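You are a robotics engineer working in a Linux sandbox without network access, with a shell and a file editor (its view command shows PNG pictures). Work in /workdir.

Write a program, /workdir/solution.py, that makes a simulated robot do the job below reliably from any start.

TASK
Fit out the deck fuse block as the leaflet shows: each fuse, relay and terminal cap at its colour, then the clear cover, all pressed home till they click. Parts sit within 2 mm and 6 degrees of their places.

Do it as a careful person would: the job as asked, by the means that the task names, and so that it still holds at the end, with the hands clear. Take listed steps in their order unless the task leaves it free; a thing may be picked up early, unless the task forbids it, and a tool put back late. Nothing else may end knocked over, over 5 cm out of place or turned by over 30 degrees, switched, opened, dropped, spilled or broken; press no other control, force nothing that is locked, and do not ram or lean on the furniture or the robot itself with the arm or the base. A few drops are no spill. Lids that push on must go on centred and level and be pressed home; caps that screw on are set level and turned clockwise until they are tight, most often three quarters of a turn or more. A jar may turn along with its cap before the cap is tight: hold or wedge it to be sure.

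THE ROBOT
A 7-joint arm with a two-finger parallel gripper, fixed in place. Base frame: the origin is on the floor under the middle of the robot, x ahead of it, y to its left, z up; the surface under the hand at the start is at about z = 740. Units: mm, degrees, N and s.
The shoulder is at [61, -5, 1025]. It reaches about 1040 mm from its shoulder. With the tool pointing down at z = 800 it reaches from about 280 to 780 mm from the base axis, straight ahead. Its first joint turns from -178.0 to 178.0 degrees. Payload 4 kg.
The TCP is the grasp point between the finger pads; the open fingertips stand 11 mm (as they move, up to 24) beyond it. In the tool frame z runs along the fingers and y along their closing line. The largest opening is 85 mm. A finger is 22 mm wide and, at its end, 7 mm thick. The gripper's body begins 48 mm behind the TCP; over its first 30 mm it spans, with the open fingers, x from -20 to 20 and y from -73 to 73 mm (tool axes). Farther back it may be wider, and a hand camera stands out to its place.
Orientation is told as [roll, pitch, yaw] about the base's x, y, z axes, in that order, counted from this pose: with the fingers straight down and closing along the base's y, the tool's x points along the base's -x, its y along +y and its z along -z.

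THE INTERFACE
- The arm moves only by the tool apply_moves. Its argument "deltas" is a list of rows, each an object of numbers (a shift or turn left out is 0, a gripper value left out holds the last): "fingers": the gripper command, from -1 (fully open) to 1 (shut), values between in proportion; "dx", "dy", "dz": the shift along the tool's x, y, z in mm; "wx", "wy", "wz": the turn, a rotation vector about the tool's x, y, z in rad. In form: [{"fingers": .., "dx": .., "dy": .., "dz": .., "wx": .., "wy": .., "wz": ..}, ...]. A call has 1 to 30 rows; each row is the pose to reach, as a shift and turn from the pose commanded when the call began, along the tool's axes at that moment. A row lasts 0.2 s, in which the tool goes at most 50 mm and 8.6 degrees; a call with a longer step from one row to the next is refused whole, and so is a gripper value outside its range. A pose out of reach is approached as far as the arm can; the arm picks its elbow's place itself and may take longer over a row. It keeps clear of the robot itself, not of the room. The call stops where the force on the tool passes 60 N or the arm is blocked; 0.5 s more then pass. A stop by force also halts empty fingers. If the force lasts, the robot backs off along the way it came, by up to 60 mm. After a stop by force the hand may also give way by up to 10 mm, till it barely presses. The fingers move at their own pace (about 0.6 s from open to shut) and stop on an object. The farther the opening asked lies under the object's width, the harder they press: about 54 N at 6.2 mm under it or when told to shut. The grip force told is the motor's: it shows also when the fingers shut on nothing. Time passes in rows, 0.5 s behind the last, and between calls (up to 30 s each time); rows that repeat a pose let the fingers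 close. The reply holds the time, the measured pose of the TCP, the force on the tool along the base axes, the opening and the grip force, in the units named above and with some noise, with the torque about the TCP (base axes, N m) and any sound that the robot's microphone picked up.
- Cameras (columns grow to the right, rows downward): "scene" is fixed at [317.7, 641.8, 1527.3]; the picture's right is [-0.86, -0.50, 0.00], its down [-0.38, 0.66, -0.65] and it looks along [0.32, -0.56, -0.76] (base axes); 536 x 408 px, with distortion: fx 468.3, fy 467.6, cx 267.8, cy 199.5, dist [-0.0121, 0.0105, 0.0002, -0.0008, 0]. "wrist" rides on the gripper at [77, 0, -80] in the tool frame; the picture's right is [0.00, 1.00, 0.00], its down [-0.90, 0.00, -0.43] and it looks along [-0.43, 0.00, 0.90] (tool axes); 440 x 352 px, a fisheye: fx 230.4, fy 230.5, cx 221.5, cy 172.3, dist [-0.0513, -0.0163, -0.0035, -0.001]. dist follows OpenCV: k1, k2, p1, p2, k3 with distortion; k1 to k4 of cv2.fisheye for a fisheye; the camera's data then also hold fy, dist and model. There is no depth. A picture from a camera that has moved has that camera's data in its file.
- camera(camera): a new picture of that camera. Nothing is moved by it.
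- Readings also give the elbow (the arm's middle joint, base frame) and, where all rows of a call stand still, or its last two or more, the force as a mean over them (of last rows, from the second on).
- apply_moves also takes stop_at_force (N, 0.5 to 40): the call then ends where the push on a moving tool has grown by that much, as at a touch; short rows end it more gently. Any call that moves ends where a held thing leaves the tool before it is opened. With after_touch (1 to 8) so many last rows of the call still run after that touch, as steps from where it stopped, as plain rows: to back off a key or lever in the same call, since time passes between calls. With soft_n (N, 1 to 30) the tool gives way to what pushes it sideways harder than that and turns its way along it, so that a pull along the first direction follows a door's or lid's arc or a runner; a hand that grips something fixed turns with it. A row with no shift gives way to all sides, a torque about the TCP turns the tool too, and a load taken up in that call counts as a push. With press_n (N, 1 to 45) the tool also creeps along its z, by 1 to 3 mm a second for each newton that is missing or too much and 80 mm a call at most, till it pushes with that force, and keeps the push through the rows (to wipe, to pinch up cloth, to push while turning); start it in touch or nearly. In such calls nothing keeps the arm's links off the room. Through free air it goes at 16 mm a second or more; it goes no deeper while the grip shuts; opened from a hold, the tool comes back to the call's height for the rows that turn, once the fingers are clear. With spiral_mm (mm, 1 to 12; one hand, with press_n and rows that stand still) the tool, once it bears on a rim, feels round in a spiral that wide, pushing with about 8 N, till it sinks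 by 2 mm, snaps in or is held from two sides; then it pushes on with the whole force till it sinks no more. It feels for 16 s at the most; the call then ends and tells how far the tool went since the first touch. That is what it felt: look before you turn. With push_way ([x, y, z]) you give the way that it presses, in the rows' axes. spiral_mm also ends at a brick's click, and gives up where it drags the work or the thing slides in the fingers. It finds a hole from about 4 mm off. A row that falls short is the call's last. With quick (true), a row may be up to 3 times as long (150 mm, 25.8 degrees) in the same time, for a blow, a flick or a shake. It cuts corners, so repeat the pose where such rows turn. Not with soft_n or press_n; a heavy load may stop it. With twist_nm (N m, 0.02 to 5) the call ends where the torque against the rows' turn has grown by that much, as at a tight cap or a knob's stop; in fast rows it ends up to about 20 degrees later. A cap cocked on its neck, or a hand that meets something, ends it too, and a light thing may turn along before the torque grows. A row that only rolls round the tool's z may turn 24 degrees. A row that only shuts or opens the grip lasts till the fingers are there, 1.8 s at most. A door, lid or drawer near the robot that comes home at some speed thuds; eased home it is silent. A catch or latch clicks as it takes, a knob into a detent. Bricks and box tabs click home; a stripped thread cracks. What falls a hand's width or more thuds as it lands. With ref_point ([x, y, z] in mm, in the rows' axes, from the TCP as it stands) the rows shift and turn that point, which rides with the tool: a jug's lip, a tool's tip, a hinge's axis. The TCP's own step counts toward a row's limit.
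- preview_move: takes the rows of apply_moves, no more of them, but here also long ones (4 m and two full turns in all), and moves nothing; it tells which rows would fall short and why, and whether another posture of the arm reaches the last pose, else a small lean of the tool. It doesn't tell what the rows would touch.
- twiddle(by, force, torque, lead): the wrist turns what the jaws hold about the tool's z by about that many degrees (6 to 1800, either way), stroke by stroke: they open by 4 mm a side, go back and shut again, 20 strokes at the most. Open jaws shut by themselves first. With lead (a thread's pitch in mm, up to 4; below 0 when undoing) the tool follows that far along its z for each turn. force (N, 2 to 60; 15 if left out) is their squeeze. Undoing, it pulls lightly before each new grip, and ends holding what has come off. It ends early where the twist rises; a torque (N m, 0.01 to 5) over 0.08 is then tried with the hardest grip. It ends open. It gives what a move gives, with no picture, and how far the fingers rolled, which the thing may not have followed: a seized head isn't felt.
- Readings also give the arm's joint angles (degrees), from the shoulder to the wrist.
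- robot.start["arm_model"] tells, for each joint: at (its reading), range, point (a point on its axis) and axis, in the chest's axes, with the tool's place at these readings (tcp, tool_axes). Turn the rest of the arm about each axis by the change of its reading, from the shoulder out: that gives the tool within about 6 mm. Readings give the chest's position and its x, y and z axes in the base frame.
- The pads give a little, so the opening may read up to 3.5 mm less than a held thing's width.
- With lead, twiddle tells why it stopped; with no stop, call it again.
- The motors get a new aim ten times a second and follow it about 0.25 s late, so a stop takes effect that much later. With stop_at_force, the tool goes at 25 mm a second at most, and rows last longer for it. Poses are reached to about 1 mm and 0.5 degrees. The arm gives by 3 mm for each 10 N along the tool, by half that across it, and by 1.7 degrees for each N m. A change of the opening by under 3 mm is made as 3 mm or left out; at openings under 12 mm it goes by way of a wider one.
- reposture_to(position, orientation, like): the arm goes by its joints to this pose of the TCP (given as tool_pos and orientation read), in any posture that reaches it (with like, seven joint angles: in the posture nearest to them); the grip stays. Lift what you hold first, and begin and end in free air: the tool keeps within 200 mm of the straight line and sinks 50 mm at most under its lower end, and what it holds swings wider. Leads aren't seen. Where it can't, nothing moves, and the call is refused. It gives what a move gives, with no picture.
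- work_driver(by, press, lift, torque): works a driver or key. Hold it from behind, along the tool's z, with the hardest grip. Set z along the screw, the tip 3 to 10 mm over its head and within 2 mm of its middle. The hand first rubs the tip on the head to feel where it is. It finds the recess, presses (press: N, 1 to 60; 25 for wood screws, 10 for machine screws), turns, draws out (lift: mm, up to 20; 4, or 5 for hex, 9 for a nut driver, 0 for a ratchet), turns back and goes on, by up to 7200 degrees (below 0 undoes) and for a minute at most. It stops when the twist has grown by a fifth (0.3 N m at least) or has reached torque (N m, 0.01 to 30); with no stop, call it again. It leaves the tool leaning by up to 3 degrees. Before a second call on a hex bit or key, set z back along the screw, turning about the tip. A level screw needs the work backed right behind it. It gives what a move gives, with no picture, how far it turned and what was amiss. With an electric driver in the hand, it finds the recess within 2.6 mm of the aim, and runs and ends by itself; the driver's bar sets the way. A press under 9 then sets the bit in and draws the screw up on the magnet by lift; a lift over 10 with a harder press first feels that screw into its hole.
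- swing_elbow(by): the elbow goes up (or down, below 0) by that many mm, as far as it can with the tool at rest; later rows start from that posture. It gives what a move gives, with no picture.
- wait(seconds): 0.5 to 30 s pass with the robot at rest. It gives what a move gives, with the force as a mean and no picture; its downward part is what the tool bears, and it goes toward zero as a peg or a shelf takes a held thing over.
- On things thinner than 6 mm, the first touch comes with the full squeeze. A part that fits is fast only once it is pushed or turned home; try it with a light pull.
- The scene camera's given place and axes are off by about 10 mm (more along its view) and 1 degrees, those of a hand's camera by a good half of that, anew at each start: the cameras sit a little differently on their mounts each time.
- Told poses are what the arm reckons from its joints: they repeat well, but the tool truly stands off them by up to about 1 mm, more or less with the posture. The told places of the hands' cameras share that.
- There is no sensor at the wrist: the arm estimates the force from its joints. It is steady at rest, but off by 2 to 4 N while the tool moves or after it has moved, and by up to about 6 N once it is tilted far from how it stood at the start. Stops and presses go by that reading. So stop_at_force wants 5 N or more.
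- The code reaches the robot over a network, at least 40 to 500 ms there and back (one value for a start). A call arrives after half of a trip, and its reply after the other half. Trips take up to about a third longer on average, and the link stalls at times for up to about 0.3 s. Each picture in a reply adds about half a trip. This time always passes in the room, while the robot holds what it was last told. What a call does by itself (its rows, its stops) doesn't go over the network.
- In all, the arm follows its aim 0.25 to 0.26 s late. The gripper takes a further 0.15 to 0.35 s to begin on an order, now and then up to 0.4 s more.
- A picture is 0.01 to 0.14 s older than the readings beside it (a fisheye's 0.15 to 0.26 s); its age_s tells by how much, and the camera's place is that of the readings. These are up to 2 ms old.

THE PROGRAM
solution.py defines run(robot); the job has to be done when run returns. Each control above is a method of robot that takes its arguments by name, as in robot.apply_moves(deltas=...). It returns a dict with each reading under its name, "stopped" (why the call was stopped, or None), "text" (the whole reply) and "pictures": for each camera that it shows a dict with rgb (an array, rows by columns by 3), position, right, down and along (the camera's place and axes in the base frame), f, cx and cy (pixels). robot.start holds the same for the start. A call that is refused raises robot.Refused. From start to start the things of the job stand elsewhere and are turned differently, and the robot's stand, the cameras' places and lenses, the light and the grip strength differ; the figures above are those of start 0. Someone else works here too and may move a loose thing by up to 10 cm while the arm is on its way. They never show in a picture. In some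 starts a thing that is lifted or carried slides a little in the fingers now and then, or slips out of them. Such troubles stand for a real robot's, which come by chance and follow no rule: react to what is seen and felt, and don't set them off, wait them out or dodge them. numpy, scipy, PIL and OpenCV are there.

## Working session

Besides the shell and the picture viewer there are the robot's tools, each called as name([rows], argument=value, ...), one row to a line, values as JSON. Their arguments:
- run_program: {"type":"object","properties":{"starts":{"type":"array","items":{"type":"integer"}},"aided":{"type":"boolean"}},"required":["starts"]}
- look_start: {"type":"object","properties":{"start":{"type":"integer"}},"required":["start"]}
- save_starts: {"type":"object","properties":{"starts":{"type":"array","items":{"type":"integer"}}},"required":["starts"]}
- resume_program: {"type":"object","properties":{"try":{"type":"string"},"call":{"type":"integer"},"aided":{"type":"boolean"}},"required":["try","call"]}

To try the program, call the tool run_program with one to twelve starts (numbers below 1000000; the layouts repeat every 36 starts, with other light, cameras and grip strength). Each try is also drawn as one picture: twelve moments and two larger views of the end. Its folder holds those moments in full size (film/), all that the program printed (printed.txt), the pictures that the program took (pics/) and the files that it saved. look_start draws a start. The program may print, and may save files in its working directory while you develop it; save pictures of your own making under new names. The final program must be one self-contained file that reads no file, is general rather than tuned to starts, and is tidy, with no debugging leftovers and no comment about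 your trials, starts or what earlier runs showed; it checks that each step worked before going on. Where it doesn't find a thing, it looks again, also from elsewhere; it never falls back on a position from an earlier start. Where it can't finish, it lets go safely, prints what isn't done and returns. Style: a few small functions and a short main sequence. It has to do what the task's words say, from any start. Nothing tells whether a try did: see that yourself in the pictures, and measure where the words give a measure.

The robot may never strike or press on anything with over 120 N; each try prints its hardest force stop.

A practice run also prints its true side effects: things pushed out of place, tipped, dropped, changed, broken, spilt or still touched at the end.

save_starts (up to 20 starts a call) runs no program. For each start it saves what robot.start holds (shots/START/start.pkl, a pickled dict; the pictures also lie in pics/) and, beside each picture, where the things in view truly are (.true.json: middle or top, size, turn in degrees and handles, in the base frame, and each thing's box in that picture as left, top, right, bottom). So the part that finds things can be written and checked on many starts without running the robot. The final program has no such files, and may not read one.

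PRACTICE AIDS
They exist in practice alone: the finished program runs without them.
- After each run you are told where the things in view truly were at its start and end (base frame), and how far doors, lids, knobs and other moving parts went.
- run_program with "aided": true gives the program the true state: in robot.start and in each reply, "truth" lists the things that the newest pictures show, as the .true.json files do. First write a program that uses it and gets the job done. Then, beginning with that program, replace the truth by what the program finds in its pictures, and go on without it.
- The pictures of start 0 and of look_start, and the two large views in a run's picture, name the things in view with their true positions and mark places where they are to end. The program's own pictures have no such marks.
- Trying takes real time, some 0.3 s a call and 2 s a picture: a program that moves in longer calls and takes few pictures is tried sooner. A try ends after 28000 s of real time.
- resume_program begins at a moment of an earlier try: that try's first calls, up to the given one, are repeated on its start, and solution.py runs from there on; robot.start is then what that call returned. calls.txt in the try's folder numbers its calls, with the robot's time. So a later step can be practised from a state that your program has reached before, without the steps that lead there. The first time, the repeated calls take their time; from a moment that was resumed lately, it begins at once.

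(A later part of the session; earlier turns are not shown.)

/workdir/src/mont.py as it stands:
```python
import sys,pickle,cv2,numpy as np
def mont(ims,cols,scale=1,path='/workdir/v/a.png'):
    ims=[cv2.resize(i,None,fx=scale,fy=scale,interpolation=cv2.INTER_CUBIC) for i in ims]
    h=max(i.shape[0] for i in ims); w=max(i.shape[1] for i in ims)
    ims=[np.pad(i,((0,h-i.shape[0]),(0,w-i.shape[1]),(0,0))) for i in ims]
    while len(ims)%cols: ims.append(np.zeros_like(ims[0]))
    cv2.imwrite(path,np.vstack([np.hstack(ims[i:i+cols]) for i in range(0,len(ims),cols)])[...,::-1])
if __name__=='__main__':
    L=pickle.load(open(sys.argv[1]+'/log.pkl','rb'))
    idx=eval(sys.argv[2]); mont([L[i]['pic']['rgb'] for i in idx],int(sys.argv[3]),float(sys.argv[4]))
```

View /workdir/v/a.png

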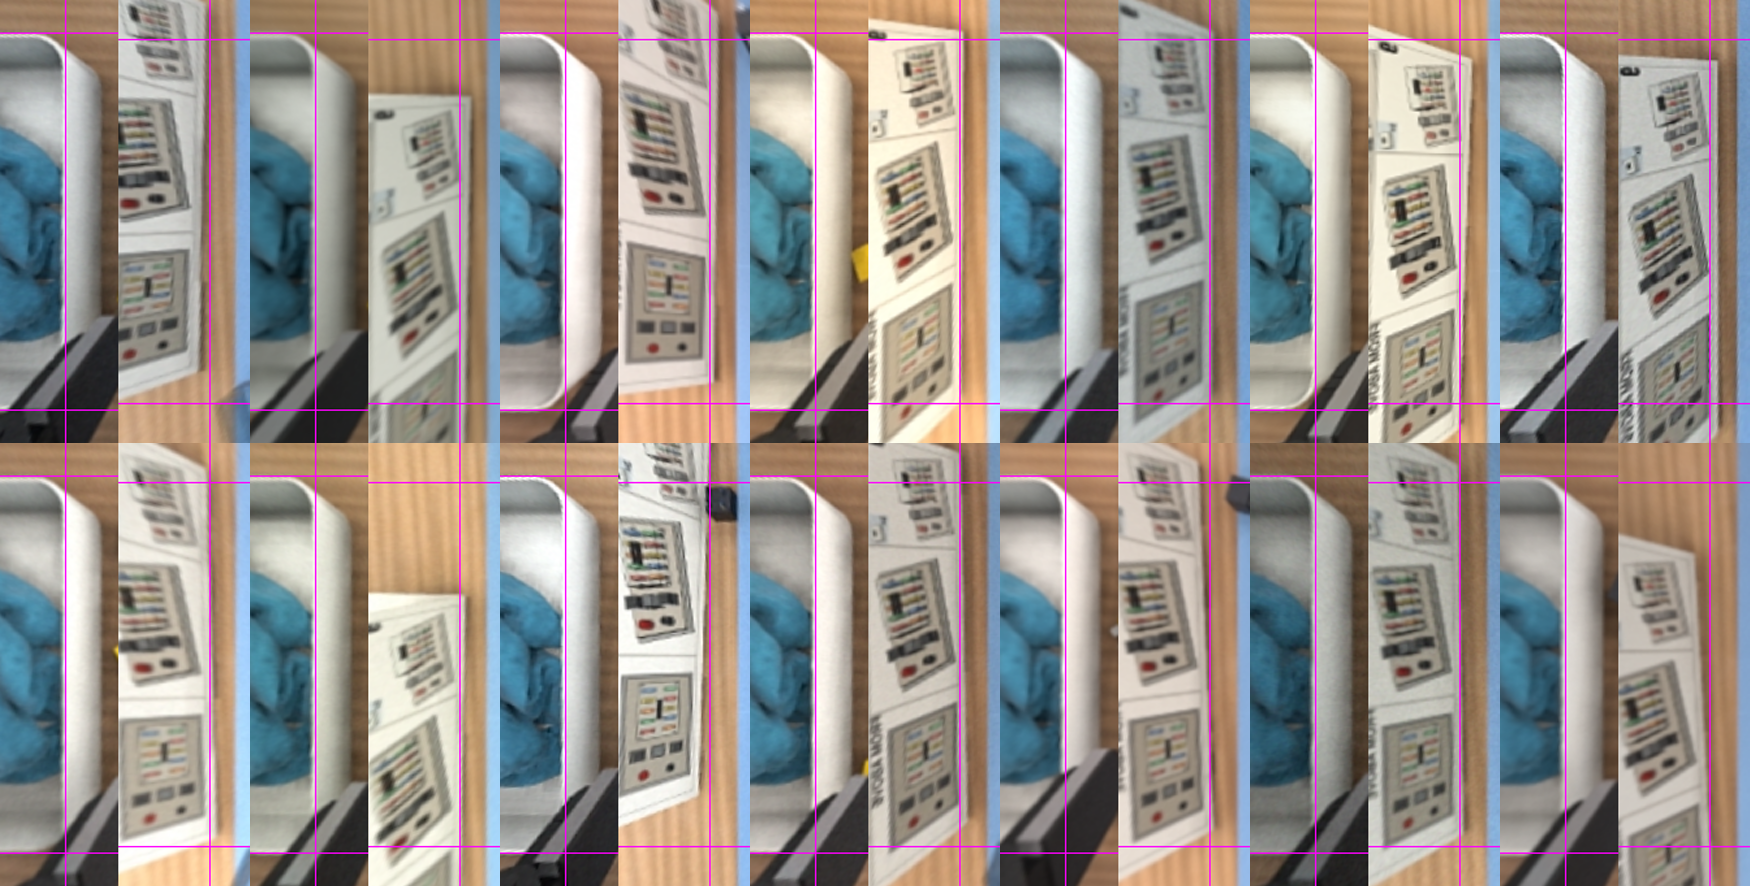

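```bash
cd /workdir; ls . p src runs
```

```text
.:
he0.npy
he_006_start0.npy
he_006_start3.npy
p
pics
runs
shots
solution.py
src
start0
v

p:
a_geo.py
b_model.py
c_arm.py
d_view.py

runs:
002_start1
004_start0
005_start0
006_start0
006_start3
007_start2
008_start0
009_start1
009_start10
009_start2
009_start9
010_start0
010_start1
011_start14
011_start6
012_start0
012_start11
012_start12
012_start16
012_start20
012_start23
012_start29
012_start31
012_start33
012_start34
012_start35
012_start9
013_start0
lag9

src:
P.py
base.py
cal.py
collect.py
comp.py
dv.py
geo.py
lag.py
mk.sh
mont.py
origins.npy
t1.py
t10.py
t11.py
t12.py
t2.py
t3.py
t4.py
t5.py
t6.py
t7.py
t8.py
t9.py
```

```bash
cd /workdir; cat p/a_geo.py p/b_model.py
```

```text
import itertools

import cv2
import numpy as np
from scipy import ndimage
from scipy.spatial.transform import Rotation

# ---------------------------------------------------------------- poses and boxes

X, Y, Z = np.eye(3)
SIGNS = np.array(list(itertools.product((-1, 1), repeat=3)), float)
inv = np.linalg.inv


def length(v):
    return np.linalg.norm(v, axis=-1)


def unit(v):
    return v / (length(v)[..., None] + 1e-12)


def dot(a, b):
    return np.einsum('...i,...i', a, b)


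def frame(axes, origin):
    pose = np.zeros(np.broadcast_shapes(np.shape(axes)[:-2], np.shape(origin)[:-1]) + (4, 4))
    pose[..., :3, :3], pose[..., :3, 3], pose[..., 3, 3] = axes, origin, 1
    return pose


def shift(*xyz):
    return frame(np.eye(3), np.hstack(xyz))


def turn(axis, degrees):
    return frame(Rotation.from_rotvec(np.radians(degrees)[..., None] * axis).as_matrix(), np.zeros(3))


def origin(pose):
    return pose[..., :3, 3]


def apply(pose, points):
    return points @ np.swapaxes(pose[..., :3, :3], -1, -2) + pose[..., None, :3, 3]


def nudged(pose, step):
    """The pose shifted by step[:3] and turned about its own origin by the rotation vector step[3:]."""
    return frame(Rotation.from_rotvec(step[..., 3:]).as_matrix() @ pose[..., :3, :3], origin(pose) + step[..., :3])


def step_between(a, b):
    """The step that nudges pose a to pose b."""
    spin = Rotation.from_matrix(b[..., :3, :3] @ np.swapaxes(a[..., :3, :3], -1, -2)).as_rotvec()
    return np.concatenate([origin(b) - origin(a), spin], -1)


def apart(a, b):
    """Distance (mm) and angle (degrees) between poses."""
    step = step_between(a, b)
    return length(step[..., :3]), np.degrees(length(step[..., 3:]))


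def lean(direction):
    """Degrees from straight up."""
    return np.degrees(np.arccos(np.clip(direction[..., 2], -1, 1)))


class Solid:
    """A union of boxes, each with a pose and half sizes."""

    def __init__(self, poses=(), halves=()):
        self.poses, self.halves = np.reshape(poses, (-1, 4, 4)), np.reshape(halves, (-1, 3))

    def __add__(self, other):
        return Solid(np.concatenate([self.poses, other.poses]), np.concatenate([self.halves, other.halves]))

    def __getitem__(self, which):
        return Solid(self.poses[which], self.halves[which])

    def at(self, pose):
        return Solid(pose @ self.poses, self.halves)

    def grown(self, by):
        return Solid(self.poses, np.maximum(self.halves + by, 0))

    def corners(self):
        return apply(self.poses, SIGNS * self.halves[:, None]).reshape(-1, 3)

    def distances(self, points):
        """From each box (rows) to each point (columns)."""
        return length(np.maximum(np.abs(apply(inv(self.poses), points)) - self.halves[:, None], 0))

    def near(self, point, radius):
        return self[self.distances(point[None])[:, 0] < radius]

    def hides(self, eye, points):
        """Which of the points lie in or behind a box, seen from the eye."""
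        back = inv(self.poses)
        start = apply(back, eye[None])
        way = apply(back, points.reshape(-1, 3)) - start + 1e-9
        a, b = (-self.halves[:, None] - start) / way, (self.halves[:, None] - start) / way
        enter, leave = np.minimum(a, b).max(2), np.maximum(a, b).min(2)
        return ((enter < leave) & (enter < 1) & (leave > 0)).any(0).reshape(points.shape[:-1])

    def gaps(self, poses, other, most=15.0):
        """The room between each of these boxes and the other solid, for each pose; below 0 where they overlap."""
        mine = (np.reshape(poses, (-1, 1, 4, 4)) @ self.poses).reshape(-1, 4, 4)
        halves = np.tile(self.halves, (len(mine) // len(self.halves), 1))
        j, i = np.nonzero(other.distances(origin(mine)) < length(halves) + most)
        relative = inv(other.poses)[j] @ mine[i]
        own = np.swapaxes(relative[:, :3, :3], 1, 2)
        crossed = np.cross(own[:, :, None], np.eye(3)).reshape(-1, 9, 3)
        axes = unit(np.concatenate([own, np.broadcast_to(np.eye(3), own.shape), crossed], 1))
        spans = dot(np.abs(axes @ relative[:, :3, :3]), halves[i, None]) + dot(np.abs(axes), other.halves[j, None])
        room = np.where(length(axes) > 0.5, np.abs(dot(axes, origin(relative)[:, None])) - spans, -np.inf)
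        gaps = np.full(len(mine), float(most))
        np.minimum.at(gaps, i, room.max(1))
        return gaps.reshape(-1, len(self.halves))


def box(x, y, z):
    """A box from its ranges; a single number is a size about 0."""
    ranges = np.array([(-v / 2, v / 2) if np.isscalar(v) else sorted(v) for v in (x, y, z)])
    return Solid(shift(ranges.mean(1)), np.diff(ranges).T / 2)


def union(solids):
    return sum(solids, Solid())


def copies(solid, places):
    return union(solid.at(shift(x, y, 0)) for x, y in places)


def box_edges(solid, count):
    """Points along the boxes' edges; each with the edge's direction and the normals of its two faces."""
    rows = []
    for pose, half in zip(solid.poses, solid.halves):
        axes = pose[:3, :3].T
        for k, a, b in itertools.product(range(3), (-1, 1), (-1, 1)):
            i, j = (k + 1) % 3, (k + 2) % 3
            for t in (np.arange(count) + 0.5) / count * 1.8 - 0.9:
                point = origin(pose) + t * half[k] * axes[k] + a * half[i] * axes[i] + b * half[j] * axes[j]
                rows.append([point, axes[k], a * axes[i], b * axes[j]])
    return np.array(rows)


def ring_edges(x, y, z, radius, face, count=24):
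    rays = turn(Z, np.arange(count) * 360 / count)[:, :3, 0]
    return np.array([[np.array([x, y, z]) + radius * ray, np.cross(Z, ray), ray, face * Z] for ray in rays])


def moved(edges, pose):
    """Edges or face points (n, k, 3: a point, then directions) at one pose or at many."""
    out = (edges.reshape(-1, 3) @ np.swapaxes(pose[..., :3, :3], -1, -2)).reshape(pose.shape[:-2] + edges.shape)
    out[..., 0, :] += pose[..., None, :3, 3]
    return out
# ---------------------------------------------------------------- the hand and the kit

DOWN = turn(Y, 180)
OPEN = 85.0


def tip(opening):
    """How far the fingertips stand beyond the TCP."""
    return np.sqrt(57.5 ** 2 - (opening / 2 - 5.7) ** 2) - 33


def fingers(opening):
    """The pads, their backings, the links that carry them and the palm."""
    half, end = opening / 2, tip(opening)
    return union(box(wide, (side * half, side * (half + thick)), (end - top, end - bottom))
                 for wide, thick, top, bottom in ((22, 7.5, 37.5, 0), (16, 13.5, 40, 6), (28, 27, 58, 36))
                 for side in (-1, 1)) + box(40, 150, (-90, end - 58))


def pad_edges(opening):
    """The lines on the two pads that the hand's camera sees best."""
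    half, end, rows = opening / 2, tip(opening), []
    for y in (-Y, Y):
        for first, last in (((11, 1.55, -35), (11, 1.55, -8)), ((11, 6.8, -35), (11, 6.8, -18)),
                            ((-11, 0.15, -35), (-11, 0.15, -8)), ((-6, 0.7, 0.9), (6, 0.7, 0.9)),
                            ((11, 3, -37.8), (11, 6, -37.8))):
            points = (np.linspace(first, last, 6) + (0, half, end)) * (X + y + Z)
            rows += [[point, unit(points[-1] - points[0]), X, unit(X - y - Z)] for point in points]
    return np.array(rows)


def hand(opening):
    camera = box(28, 44, 28).at(shift(84, 0, -106) @ turn(Y, -25)) + box((0, 84), 92, (-178, -141))
    return (fingers(opening) + camera + box(78, 88, (-150, -75)) + box((-58, 75), 36, (-125, -86))
            + box(96, 96, (-360, -150)))


# The kit's frame lies in the middle of the block's white face, with y from the studs to the fuses.
MAT = -24.0
FUSE_SOCKETS = [(x, y) for x in (26, -26) for y in (100, 75, 50, 25, 0)]
RELAY_SOCKETS = [(46, -55), (0, -55), (-46, -55)]
STUDS = [(32, -106), (-32, -106)]
FUSE_HOLDERS = [(x, 191 + 36 * i) for x in (-115, -45) for i in range(5)]
RELAY_HOLDERS = [(45, 196 + 62 * i) for i in range(3)]
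PLATE = box(149.2, 259.5, (-18, 0))
SOCKETS = copies(box(33.8, 11.1, (0, 13.5)), FUSE_SOCKETS) + copies(box(33.9, 29.4, (0, 13.3)), RELAY_SOCKETS)
HOLDERS = (copies(box(37.6, 15.1, (MAT, -10.3)), FUSE_HOLDERS) + copies(box(34.3, 30, (MAT, -10.3)), RELAY_HOLDERS))
KIT = (box((-195, 135), 840, (MAT - 9, MAT)) + box(168, 280, (MAT, -18)) + PLATE + SOCKETS + HOLDERS
       + copies(box(6, 6, (0, 24)), STUDS) + copies(box(9.5, 5.7, (0, 6)), itertools.product((-40.5, 40.5), (-13, 113))))
TABLE = box(1400, 2000, (MAT - 60, MAT - 9))
LEAFLET = box((0, 200), 480, (0, 300)).at(shift(160, 0, MAT - 9) @ turn(Y, 15))
BASKET = box((-205, 115), (432, 680), (MAT - 9, MAT + 56))
LABELS = box_edges(copies(box(14, 21.8, (-0.01, 0)), [(x / 26 * 58, y) for x, y in FUSE_SOCKETS]), 3)
RIM = box_edges(KIT[0].grown(-0.4), 40)
KIT_EDGES = np.vstack([box_edges(PLATE, 24), box_edges(SOCKETS + HOLDERS, 4), LABELS[LABELS[:, 2:, 2].sum(1) > 0.5],
                       RIM[RIM[:, 2:, 2].sum(1) > 0.5] + [0.4 * Z, 0 * Z, 0 * Z, 0 * Z]]
                      + [ring_edges(x, y, 0, 17, 1) for x, y in STUDS])
```

```bash
cd /workdir; cat p/c_arm.py p/d_view.py
```

```text
# ---------------------------------------------------------------- the arm

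UPPER_ARM, FOREARM, WRIST = 420.8, 314.4, 309.5


class Trouble(Exception):
    """A step didn't work."""


class Arm:
    """Moves the tool to poses in the base frame and keeps the newest readings."""

    def __init__(self, robot):
        self.robot, self.opening = robot, OPEN
        self.read(robot.start)
        self.aim = self.pose
        points = np.array(robot.start['arm_model']['point'])
        self.shoulder = np.r_[points[0, :2], points[1, 2]] + robot.start['chest position']

    def read(self, reply):
        axes = Rotation.from_euler('xyz', reply['orientation'], degrees=True).as_matrix()
        self.pose = frame(axes, reply['tool_pos']) @ DOWN
        self.force, self.width = np.array(reply['ft_force']), reply['grip_width']
        self.reply = reply

    def joints(self, poses):
        """Joint angles (degrees; without the third, which stays 0) with the elbow up."""
        wrist = origin(poses) - WRIST * poses[..., :3, 2] - self.shoulder
        far = length(wrist)
        swing = np.arctan2(wrist[..., 1], wrist[..., 0])
        elbow = np.arccos(np.clip((far ** 2 - UPPER_ARM ** 2 - FOREARM ** 2) / (2 * UPPER_ARM * FOREARM), -1, 1))
        lift = np.arccos(wrist[..., 2] / far) - np.arctan2(FOREARM * np.sin(elbow), UPPER_ARM + FOREARM * np.cos(elbow))
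        rest = turn(Y, -np.degrees(lift + elbow)) @ turn(Z, -np.degrees(swing)) @ poses
        return np.degrees(np.stack([swing, lift, elbow, np.arctan2(rest[..., 1, 2], rest[..., 0, 2]),
                                    np.arccos(rest[..., 2, 2]), np.arctan2(-rest[..., 2, 1], rest[..., 2, 0])], -1))

    def poses(self, joints):
        swing, lift, elbow, roll, bend, spin = joints.T
        return (shift(self.shoulder) @ turn(Z, swing) @ turn(Y, lift) @ shift(0, 0, UPPER_ARM) @ turn(Y, elbow)
                @ shift(0, 0, FOREARM) @ turn(Z, roll) @ turn(Y, bend) @ turn(Z, spin + 180) @ shift(0, 0, WRIST))

    def strain(self, poses):
        """0 for an easy posture, growing toward the joints' limits, endless beyond them."""
        _, _, elbow, roll, bend, spin = np.moveaxis(self.joints(poses), -1, 0)
        shares = np.stack([(45 - elbow) / 30, (elbow - 120) / 20, (35 - bend) / 22, (bend - 97) / 15,
                           (np.abs(spin) - 125) / 38, (np.abs(roll) - 90) / 40])
        return np.where(shares.max(0) > 1, np.inf, (np.maximum(shares, 0) ** 2).sum(0))

    def send(self, poses, **options):
        """One row for each pose. Returns why the call was cut short, or None."""
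        for first in range(0, len(poses), 30):
            chunk = np.array(poses[first:first + 30])
            rows = [dict(zip(('dx', 'dy', 'dz', 'wx', 'wy', 'wz'), step.tolist()), fingers=1 - 2 * self.opening / OPEN)
                    for step in step_between(np.eye(4), inv(self.aim) @ chunk)]
            self.read(self.robot.apply_moves(deltas=rows, **options))
            stop = self.reply['stopped'] or ('out of reach' if 'out of reach' in self.reply['text'] else None)
            self.aim = self.pose if stop else chunk[-1]
            if stop:
                return stop

    def follow(self, path, pace=45.0, **options):
        """Along a dense path from the present aim, by at most pace mm a row, ending at rest."""
        path = np.concatenate([self.aim[None], path])
        distances, angles = apart(path[:-1], path[1:])
        rows = np.r_[0, np.cumsum(np.maximum(distances / pace, angles / 8) + 1e-9)]
        marks = np.interp(np.linspace(0, rows[-1], int(rows[-1]) + 2)[1:-1], rows, np.arange(len(path)))
        between = [nudged(path[int(m)], m % 1 * step_between(path[int(m)], path[int(m) + 1])) for m in marks]
        return self.send(between + [path[-1]] * 2, **options)

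    def line(self, goal, pace=45.0, **options):
        return self.follow(goal[None], pace, **options)

    def grip(self, opening):
        self.opening = float(opening)
        return self.send([self.aim] * 2)

    def swing(self, goal):
        """A dense path on which the joints turn evenly and the tool doesn't sag."""
        share = np.linspace(0, 1, 25)
        path = self.poses(self.joints(self.aim) * (1 - share[:, None]) + self.joints(goal) * share[:, None])
        path[:, 2, 3] = np.maximum(path[:, 2, 3], self.aim[2, 3] * (1 - share) + goal[2, 3] * share)
        path[0], path[-1] = self.aim, goal
        return path

    def reposture(self, goal):
        swing, lift, elbow, roll, bend, spin = self.joints(goal).tolist()
        angles = Rotation.from_matrix((goal @ DOWN)[:3, :3]).as_euler('xyz', degrees=True)
        self.read(self.robot.reposture_to(position=origin(goal).tolist(), orientation=angles.tolist(),
                                          like=[swing, lift, 0, elbow, -roll, bend, -spin]))
        self.aim = self.pose if self.reply['stopped'] else goal
# ---------------------------------------------------------------- pictures


# Colours as logs of red and of blue over green, less the mat's.
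HUES = {'mat': [(0, 0), (0.06, -0.04)], 'plain': [(0.21, -0.17), (0.27, -0.25)], 'wood': [(0.44, -0.46), (0.53, -0.62)],
        'blue': [(-0.35, 0.3), (0, 0.26)], 'green': [(-0.7, -0.75), (-0.25, -0.55)],
        'yellow': [(0.35, -1), (0.4, -1.6)], 'orange': [(0.8, -0.7), (0.82, -1), (0.95, -1.5)],
        'red': [(0.85, -0.15), (1.2, -0.4), (1.5, -0.3)]}


def told_pose(picture):
    axes = np.transpose([picture['right'], picture['down'], picture['along']])
    return frame(Rotation.from_matrix(axes).as_matrix(), picture['position'])


class Camera:
    """The hand's fisheye; its mount is its pose in the tool frame, as told and as found."""

    def __init__(self, picture, tool):
        self.told_mount = self.mount = inv(tool) @ told_pose(picture)
        self.focus = np.array([picture['f'], picture['fy']])
        self.middle = np.array([picture['cx'], picture['cy']])
        self.bending = np.r_[picture['dist'][3::-1], 1]
        height, width = picture['rgb'].shape[:2]
        spread = (np.stack(np.meshgrid(np.arange(width), np.arange(height)), -1) - self.middle) / self.focus
        table = np.linspace(0, 1.2, 200)
        angle = np.interp(length(spread), table * np.polyval(self.bending, table ** 2), table)[..., None]
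        self.rays = np.concatenate([unit(spread) * np.sin(angle), np.cos(angle)], -1)
        self.field = np.pad(length(spread)[3:-3, 3:-3] < 0.92, 3)

    def project(self, points):
        aside = np.hypot(points[..., 0], points[..., 1]) + 1e-9
        angle = np.minimum(np.arctan2(aside, points[..., 2]), 1.4)
        scale = angle * np.polyval(self.bending, angle ** 2) / aside
        return points[..., :2] * scale[..., None] * self.focus + self.middle


def sample(image, pixels, smooth=cv2.INTER_LINEAR):
    flat = pixels.reshape(-1, 2).astype(np.float32)
    padded = np.pad(flat, ((0, 1024 - len(flat) % 1024), (0, 0))).reshape(-1, 1024, 2)
    values = cv2.remap(image, padded, None, smooth).reshape((-1,) + image.shape[2:])
    return values[:len(flat)].reshape(pixels.shape[:-1] + image.shape[2:])


class View:
    """One picture. All is in the kit's frame, whose pose in the base frame each picture finds for itself."""

    def __init__(self, camera, picture, kit, opening):
        self.camera, self.opening = camera, opening
        self.reading = told_pose(picture) @ inv(camera.told_mount)
        self.rgb = picture['rgb'].astype(np.float32)
        self.field = camera.field.astype(np.float32)
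        self.place(kit)

    def place(self, kit):
        self.kit, self.tool = kit, inv(kit) @ self.reading
        self.pose = self.tool @ self.camera.mount
        self.eye = origin(self.pose)
        self.fingers = fingers(self.opening).at(self.tool)

    def project(self, points):
        return self.camera.project((points - self.eye) @ self.pose[:3, :3])

    def sees(self, points, solid):
        seen = sample(self.field, self.project(points)) > 0.99
        seen[seen] = ~(solid + self.fingers.grown(1.5)).hides(self.eye, points[seen])
        return seen

    def paint(self):
        """Gives each pixel its hue's name, and its lightness against the mat's."""
        logs = np.log(cv2.GaussianBlur(self.rgb, None, 0.6) + 8)
        tint = (logs - logs[..., 1:2])[..., ::2]
        spots = lattice(8, 19, 50, 0) + (-30, 0, MAT + 0.5)
        pixels = self.project(spots[self.sees(spots, KIT)])
        bluish = dot(sample(tint, pixels), np.array([-1, 1])) > 0.2
        if bluish.sum() > 30:
            self.camera.mat = np.median(sample(np.dstack([tint, logs[..., 1]]), pixels[bluish]), 0)
        misses = [np.min([length(tint - self.camera.mat[:2] - hue) for hue in hues], 0) for hues in HUES.values()]
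        self.hues = np.argmin(misses, 0).astype(np.uint8)
        self.lightness = (logs[..., 1] - self.camera.mat[2]).astype(np.float32)

    def normals(self, edges):
        """For edge points: the pixel, the outward normal there, and how far a shift moves it along that (px/mm)."""
        points, outward = edges[..., 0, :], edges[..., 2, :] + edges[..., 3, :]
        across = unit(np.cross(edges[..., 1, :], points - self.eye))
        across *= np.sign(dot(across, outward))[..., None]
        pixels = self.project(points)
        along = unit(self.project(points + 0.1 * edges[..., 1, :]) - pixels)
        normal = along[..., ::-1] * (-1, 1)
        gain = dot(self.project(points + 0.1 * across) - pixels, normal)[..., None] * 10
        return pixels, normal * np.sign(gain), across * np.abs(gain)

    def facing(self, edges):
        """How squarely the more and the less turned-up face of each edge looks at the camera."""
        cosines = dot(edges[..., 2:, :], unit(self.eye - edges[..., :1, :]))
        return cosines.max(-1), cosines.min(-1)

    def showing(self, edges, solid):
        """The edge points that should show as sharp lines."""
        more, less = self.facing(edges)
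        edges = edges[(more > 0.12) & ((less < -0.02) | (less > 0.25))]
        return edges[self.sees(edges[:, 0] + 0.5 * (edges[:, 2] + edges[:, 3]), solid)]

    def contrast(self, edges, shifts):
        """How much the picture changes across the edges, at each shift of them."""
        across = 1.5 * self.normals(edges)[1]
        pixels = self.project(edges[:, 0] + shifts[:, None])
        return np.minimum(length(sample(self.rgb, pixels + across) - sample(self.rgb, pixels - across)), 70).sum(1)

    def match(self, edges, reach):
        """The picture's edges within reach px of the model's: px/mm for shifts, offsets (px) and weights."""
        pixels, normal, gain = self.normals(edges)
        offsets = np.arange(-reach - 0.75, reach + 0.8, 0.25)
        profile = sample(self.rgb, pixels[:, None] + normal[:, None] * offsets[:, None], cv2.INTER_CUBIC)
        slope, offsets = length(profile[:, 4:] - profile[:, :-4]), offsets[3:-3]
        before, here, after = slope[:, :-2], slope[:, 1:-1], slope[:, 2:]
        peaks = here * ((here >= before) & (here >= after))
        best = np.arange(len(edges)), np.argmax(peaks * np.exp(-0.85 * (offsets / reach) ** 2), 1)
        fine = 0.125 * (after[best] - before[best]) / np.maximum(2 * here[best] - before[best] - after[best], 1e-3)
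        return gain, offsets[best[1]] + np.clip(fine, -0.13, 0.13), np.clip((peaks[best] - 4) / 20, 0, 1)


def lattice(spacing, *counts):
    return spacing * np.array(list(itertools.product(*(range(-count, count + 1) for count in counts))), float)


def levers(edges, gain, centre):
    """How a step about the centre (turns in hundredths of a radian) moves edges in the picture."""
    return np.concatenate([gain, np.cross(edges[..., 0, :] - centre, gain) / 100], -1)


def robust_step(rows, offsets, weights, reach, damping):
    step = np.zeros(rows.shape[1])
    for scale in (4, 1, 0.5, 0.25, 0.25):
        weighted = rows.T * weights / (1 + ((offsets - rows @ step) / (scale * reach)) ** 2)
        step = np.linalg.solve(weighted @ rows + np.diag(damping), weighted @ offsets)
    return step * np.resize([1, 1, 1, 0.01, 0.01, 0.01], len(step))


def agreement(offsets, weights, least):
    return np.sum((weights > 0.2) & (np.abs(offsets) < 1)) / max(len(offsets), least)


LEVEL = np.array([1, 1, 1, 1e9, 1e9, 1])


def calibrate(views):
    """Fits the camera's mount to the finger pads, and it and one pose of the kit to the kit's edges."""
    camera, shifts = views[0].camera, lattice(1.5, 10, 10, 10)
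    votes = sum(view.contrast(moved(pad_edges(view.opening), view.tool), shifts @ view.tool[:3, :3].T) for view in views)
    camera.mount = shift(-shifts[np.argmax(votes)]) @ camera.mount
    register(views[0], Solid(), rough=True)
    kit = views[0].kit
    for reach in (6, 5, 4, 3, 2, 1.5, 1.25):
        rows, found = [], []
        for view in views:
            view.place(kit)
            pads = moved(pad_edges(view.opening), view.tool)
            for edges, weight, of_kit in ((pads, 1, 0), (view.showing(KIT_EDGES, KIT), 0.05, 1)):
                gain, offsets, weights = view.match(edges, reach if of_kit else min(reach, 3))
                own = -levers(edges, gain, view.eye) @ np.kron(np.eye(2), view.pose[:3, :3])
                rows.append(np.c_[levers(edges, gain, 0) * of_kit, own])
                found.append(np.c_[offsets, weights * weight])
        step = robust_step(np.vstack(rows), *np.vstack(found).T, reach, np.r_[0.05 * LEVEL, [0.05] * 3, [2] * 3])
        kit = kit @ nudged(np.eye(4), step[:6])
        camera.mount = camera.mount @ nudged(np.eye(4), step[6:])
    return kit


def register(view, loose, rough=False):
    """Fits the view's own pose of the kit; returns the share of the kit's edges that agree."""
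    view.place(view.kit)
    if rough:
        shifts = lattice(1.5, 10, 10, 0)
        view.place(view.kit @ shift(shifts[np.argmax(view.contrast(view.showing(KIT_EDGES, KIT + loose), shifts))]))
    for reach in (5, 4, 3) * rough + (3, 2, 1.5, 1.25):
        edges = view.showing(KIT_EDGES, KIT + loose)
        gain, offsets, weights = view.match(edges, reach)
        below = view.eye * (1, 1, 0)
        step = robust_step(levers(edges, gain, below), offsets, weights, reach, 20 * LEVEL)
        view.place(view.kit @ nudged(shift(below), step) @ shift(-below))
    return agreement(offsets, weights, 40)


def spot_block(view, height):
    """The block's rough pose from its pattern of white and black, or None."""
    plane = np.r_[view.eye[:2], height] + lattice(4, 130, 130, 0).reshape(261, 261, 3)
    picture = np.where(view.sees(plane, Solid()), sample(view.rgb.min(2), view.project(plane)), view.rgb.mean())
    best = 0.45, None
    for yaw in range(-180, 180, 4):
        points = apply(turn(Z, -yaw), lattice(4, 40, 40, 0))
        dark = (SOCKETS + copies(box(28, 28, 1), STUDS)).grown(2).distances(points).min(0) == 0
        pattern = 0.45 + 0.55 * (PLATE.distances(points)[0] == 0) - 0.9 * dark
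        scores = cv2.matchTemplate(picture, pattern.reshape(81, 81).astype(np.float32), cv2.TM_CCOEFF_NORMED)
        _, score, _, (column, row) = cv2.minMaxLoc(scores)
        if score > best[0]:
            best = score, shift(plane[row + 40, column + 40]) @ turn(Z, yaw)
    return best[1]
```

```bash
cd /workdir; cat src/P.py src/cal.py src/collect.py src/mk.sh
```

```text
import glob,os,sys,pickle,time,json
sys.path.insert(0,'/workdir/src')
from mont import mont
for _f in sorted(glob.glob('/workdir/p/[a-y]_*.py')): exec(compile(open(_f).read(),_f,'exec'))
np.set_printoptions(precision=2,suppress=True,linewidth=170)
def load(r): return pickle.load(open(f'/workdir/runs/{r}/log.pkl','rb'))
def draw(v,edges,solid,scale=2,im=None,col=(255,0,255)):
    if im is None: im=cv2.resize(np.clip(v.rgb,0,255).astype(np.uint8),None,fx=scale,fy=scale,interpolation=cv2.INTER_CUBIC)
    e=edges if solid is None else v.showing(edges,solid)
    for p in v.project(e[:,0]): cv2.circle(im,tuple(((p+0.5)*scale-0.5).round().astype(int)),1,col,-1)
    return im
PAL=np.array([(150,180,220),(60,60,60),(170,130,90),(0,0,255),(0,190,0),(255,255,0),(255,120,0),(255,0,0)],np.uint8)
from P import *
RUNS=sorted(os.path.basename(r) for r in glob.glob('/workdir/runs/01[12]_start*')+glob.glob('/workdir/runs/ds_start*'))
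def calibrated(r,log=False):
    L=load(r); cam=Camera(L[0]['pic'],L[0]['tool'])
    V=[View(cam,l['pic'],np.eye(4),l['width']) for l in L]
    for v,l in zip(V,L): v.tag=l['tag']; v.truth=l['truth']
    f=f'/workdir/runs/{r}/cal.pkl'
    if os.path.exists(f) and not log:
        K,cam.mount=pickle.load(open(f,'rb'))
        for v,k in zip(V,K): v.place(k)
        return V
    B0=spot_block(V[0],773); W=[v for v in V if v.tag[0]=='block']
    for v in V: v.place(B0)
    B=calibrate(W); Q=[]; m0=cam.mount
    for v in V: v.place(B); Q.append(register(v,Solid()))
    if log:
        s=step_between(cam.told_mount,cam.mount); s0=step_between(m0,cam.mount)
        e=np.array([origin(v.tool)-origin(inv(B)@v.reading) for v in V])
        print(r,origin(B),np.degrees(step_between(np.eye(4),B)[5]).round(2),np.r_[s[:3],np.degrees(s[3:])].round(1),np.mean([agreement(*v.match(moved(pad_edges(v.opening),v.tool),1.5)[1:],1) for v in V]).round(2),np.abs(e).max(0).round(1),np.round([min(Q),np.median(Q)],2))
    pickle.dump(([v.kit for v in V],cam.mount),open(f,'wb'))
    return V
if __name__=='__main__':
    for r in RUNS: calibrated(r,True)
ORG=np.load('/workdir/src/origins.npy')
def truths(r,V,i=-1):
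    o=np.r_[ORG[int(r.split('start')[1])%36],773]; T=json.load(open(f"/workdir/shots/{int(r.split('start')[1])%36}/pics/000_scene.true.json"))['things']
    return [dict(name=t['name'],c=np.array(t['centre'])-o,tilt=t.get('tilt',0)) for t in T]
import pickle,time
AIM=turn(Y,-15)
def viewpoints(arm,target,heading,slant,distance):
    sideways=np.cross(unit((target-arm.shoulder)*(1,1,0)),Z)
    return np.array([shift(target)@turn(sideways,out)@turn(Z,heading)@turn(Y,-slant)@DOWN@shift(0,0,-distance-extra)@inv(AIM)@shift(-77,0,80) for out in (0,10,-10,20,-20,30) for extra in (0,30,60)])
def run(robot):
    arm=Arm(robot); cam=Camera(robot.start['pictures']['wrist']); log=[]
    def snap(tag):
        r=robot.camera(camera='wrist'); pic=r['pictures']['wrist']
        log.append(dict(pic=pic,tool=arm.pose,aim=arm.aim,width=arm.width,truth=r.get('truth'),tag=tag,joints=arm.reply['joint angles'],t=arm.reply['time_s']))
        return View(cam,pic,hand(arm.width).grown(3).at(arm.pose))
    arm.reposture(shift(590,-90,1000)@turn(Y,-28)@turn(Z,180)@DOWN)
    v=snap('find'); B=spot_block(v,773)
    if B is None: print('no block'); pickle.dump(log,open('log.pkl','wb')); return
    room=(KIT+TABLE+LEAFLET+BASKET+box((-195,135),840,(MAT,MAT+40))+box((-120,135),(-400,-140),(MAT,MAT+65))).at(B)
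    def look(x,y,h,s,d,tag):
        P=viewpoints(arm,apply(B,np.array([[x,y,-15.]]))[0],h,s,d)
        ok=(arm.strain(P)<0.8)&(hand(85).gaps(P,room).min(1)>12)
        if not ok.any(): print('none',x,y,h); return
        path=arm.swing(P[np.argmax(ok)])
        for lift in (0,30,60,100):
            q=path.copy(); q[:,2,3]+=lift*np.sin(np.linspace(0,np.pi,25)); q[:,0,3]-=lift*0.4*np.sin(np.linspace(0,np.pi,25))
            if hand(85).gaps(q,room).min()>8: break
        else: print('no path',x,y,h); return
        st=arm.follow(q)
        if st: print('stop',x,y,h,st)
        return snap((tag,x,y,h,s,d,int(np.argmax(ok)),lift))
    for a in [(0,0,180,0,260),(0,0,180,-25,190),(0,40,90,25,180),(0,-50,60,15,180)]: look(*a,'block')
    for a in [(0,-270,90,0,250),(-120,-180,180,0,230),(0,-270,180,-10,250),(0,-270,270,25,230),(-120,-180,270,25,200)]: look(*a,'cover')
    for a in [(0,-40,270,25,180),(0,60,300,15,180)]: look(*a,'block')
    Q=[(-95,210),(60,215),(60,355),(-95,365)]
    for h,s,o in ((270,30,1),(180,-15,-1),(90,30,1)):
        for x,y in Q[::o]: look(x,y,h,s,175,'parts')
    look(-30,290,180,0,290,'parts')
    pickle.dump(log,open('log.pkl','wb'))
#!/bin/bash
# usage: mk.sh extra.py ...  -> /workdir/solution.py
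cd /workdir; o=solution.py; : > $o; first=1
for f in "$@"; do [ $first = 1 ] || printf '\n\n' >> $o; first=0; cat $f >> $o; done
python -c "import ast;ast.parse(open('solution.py').read())"
```

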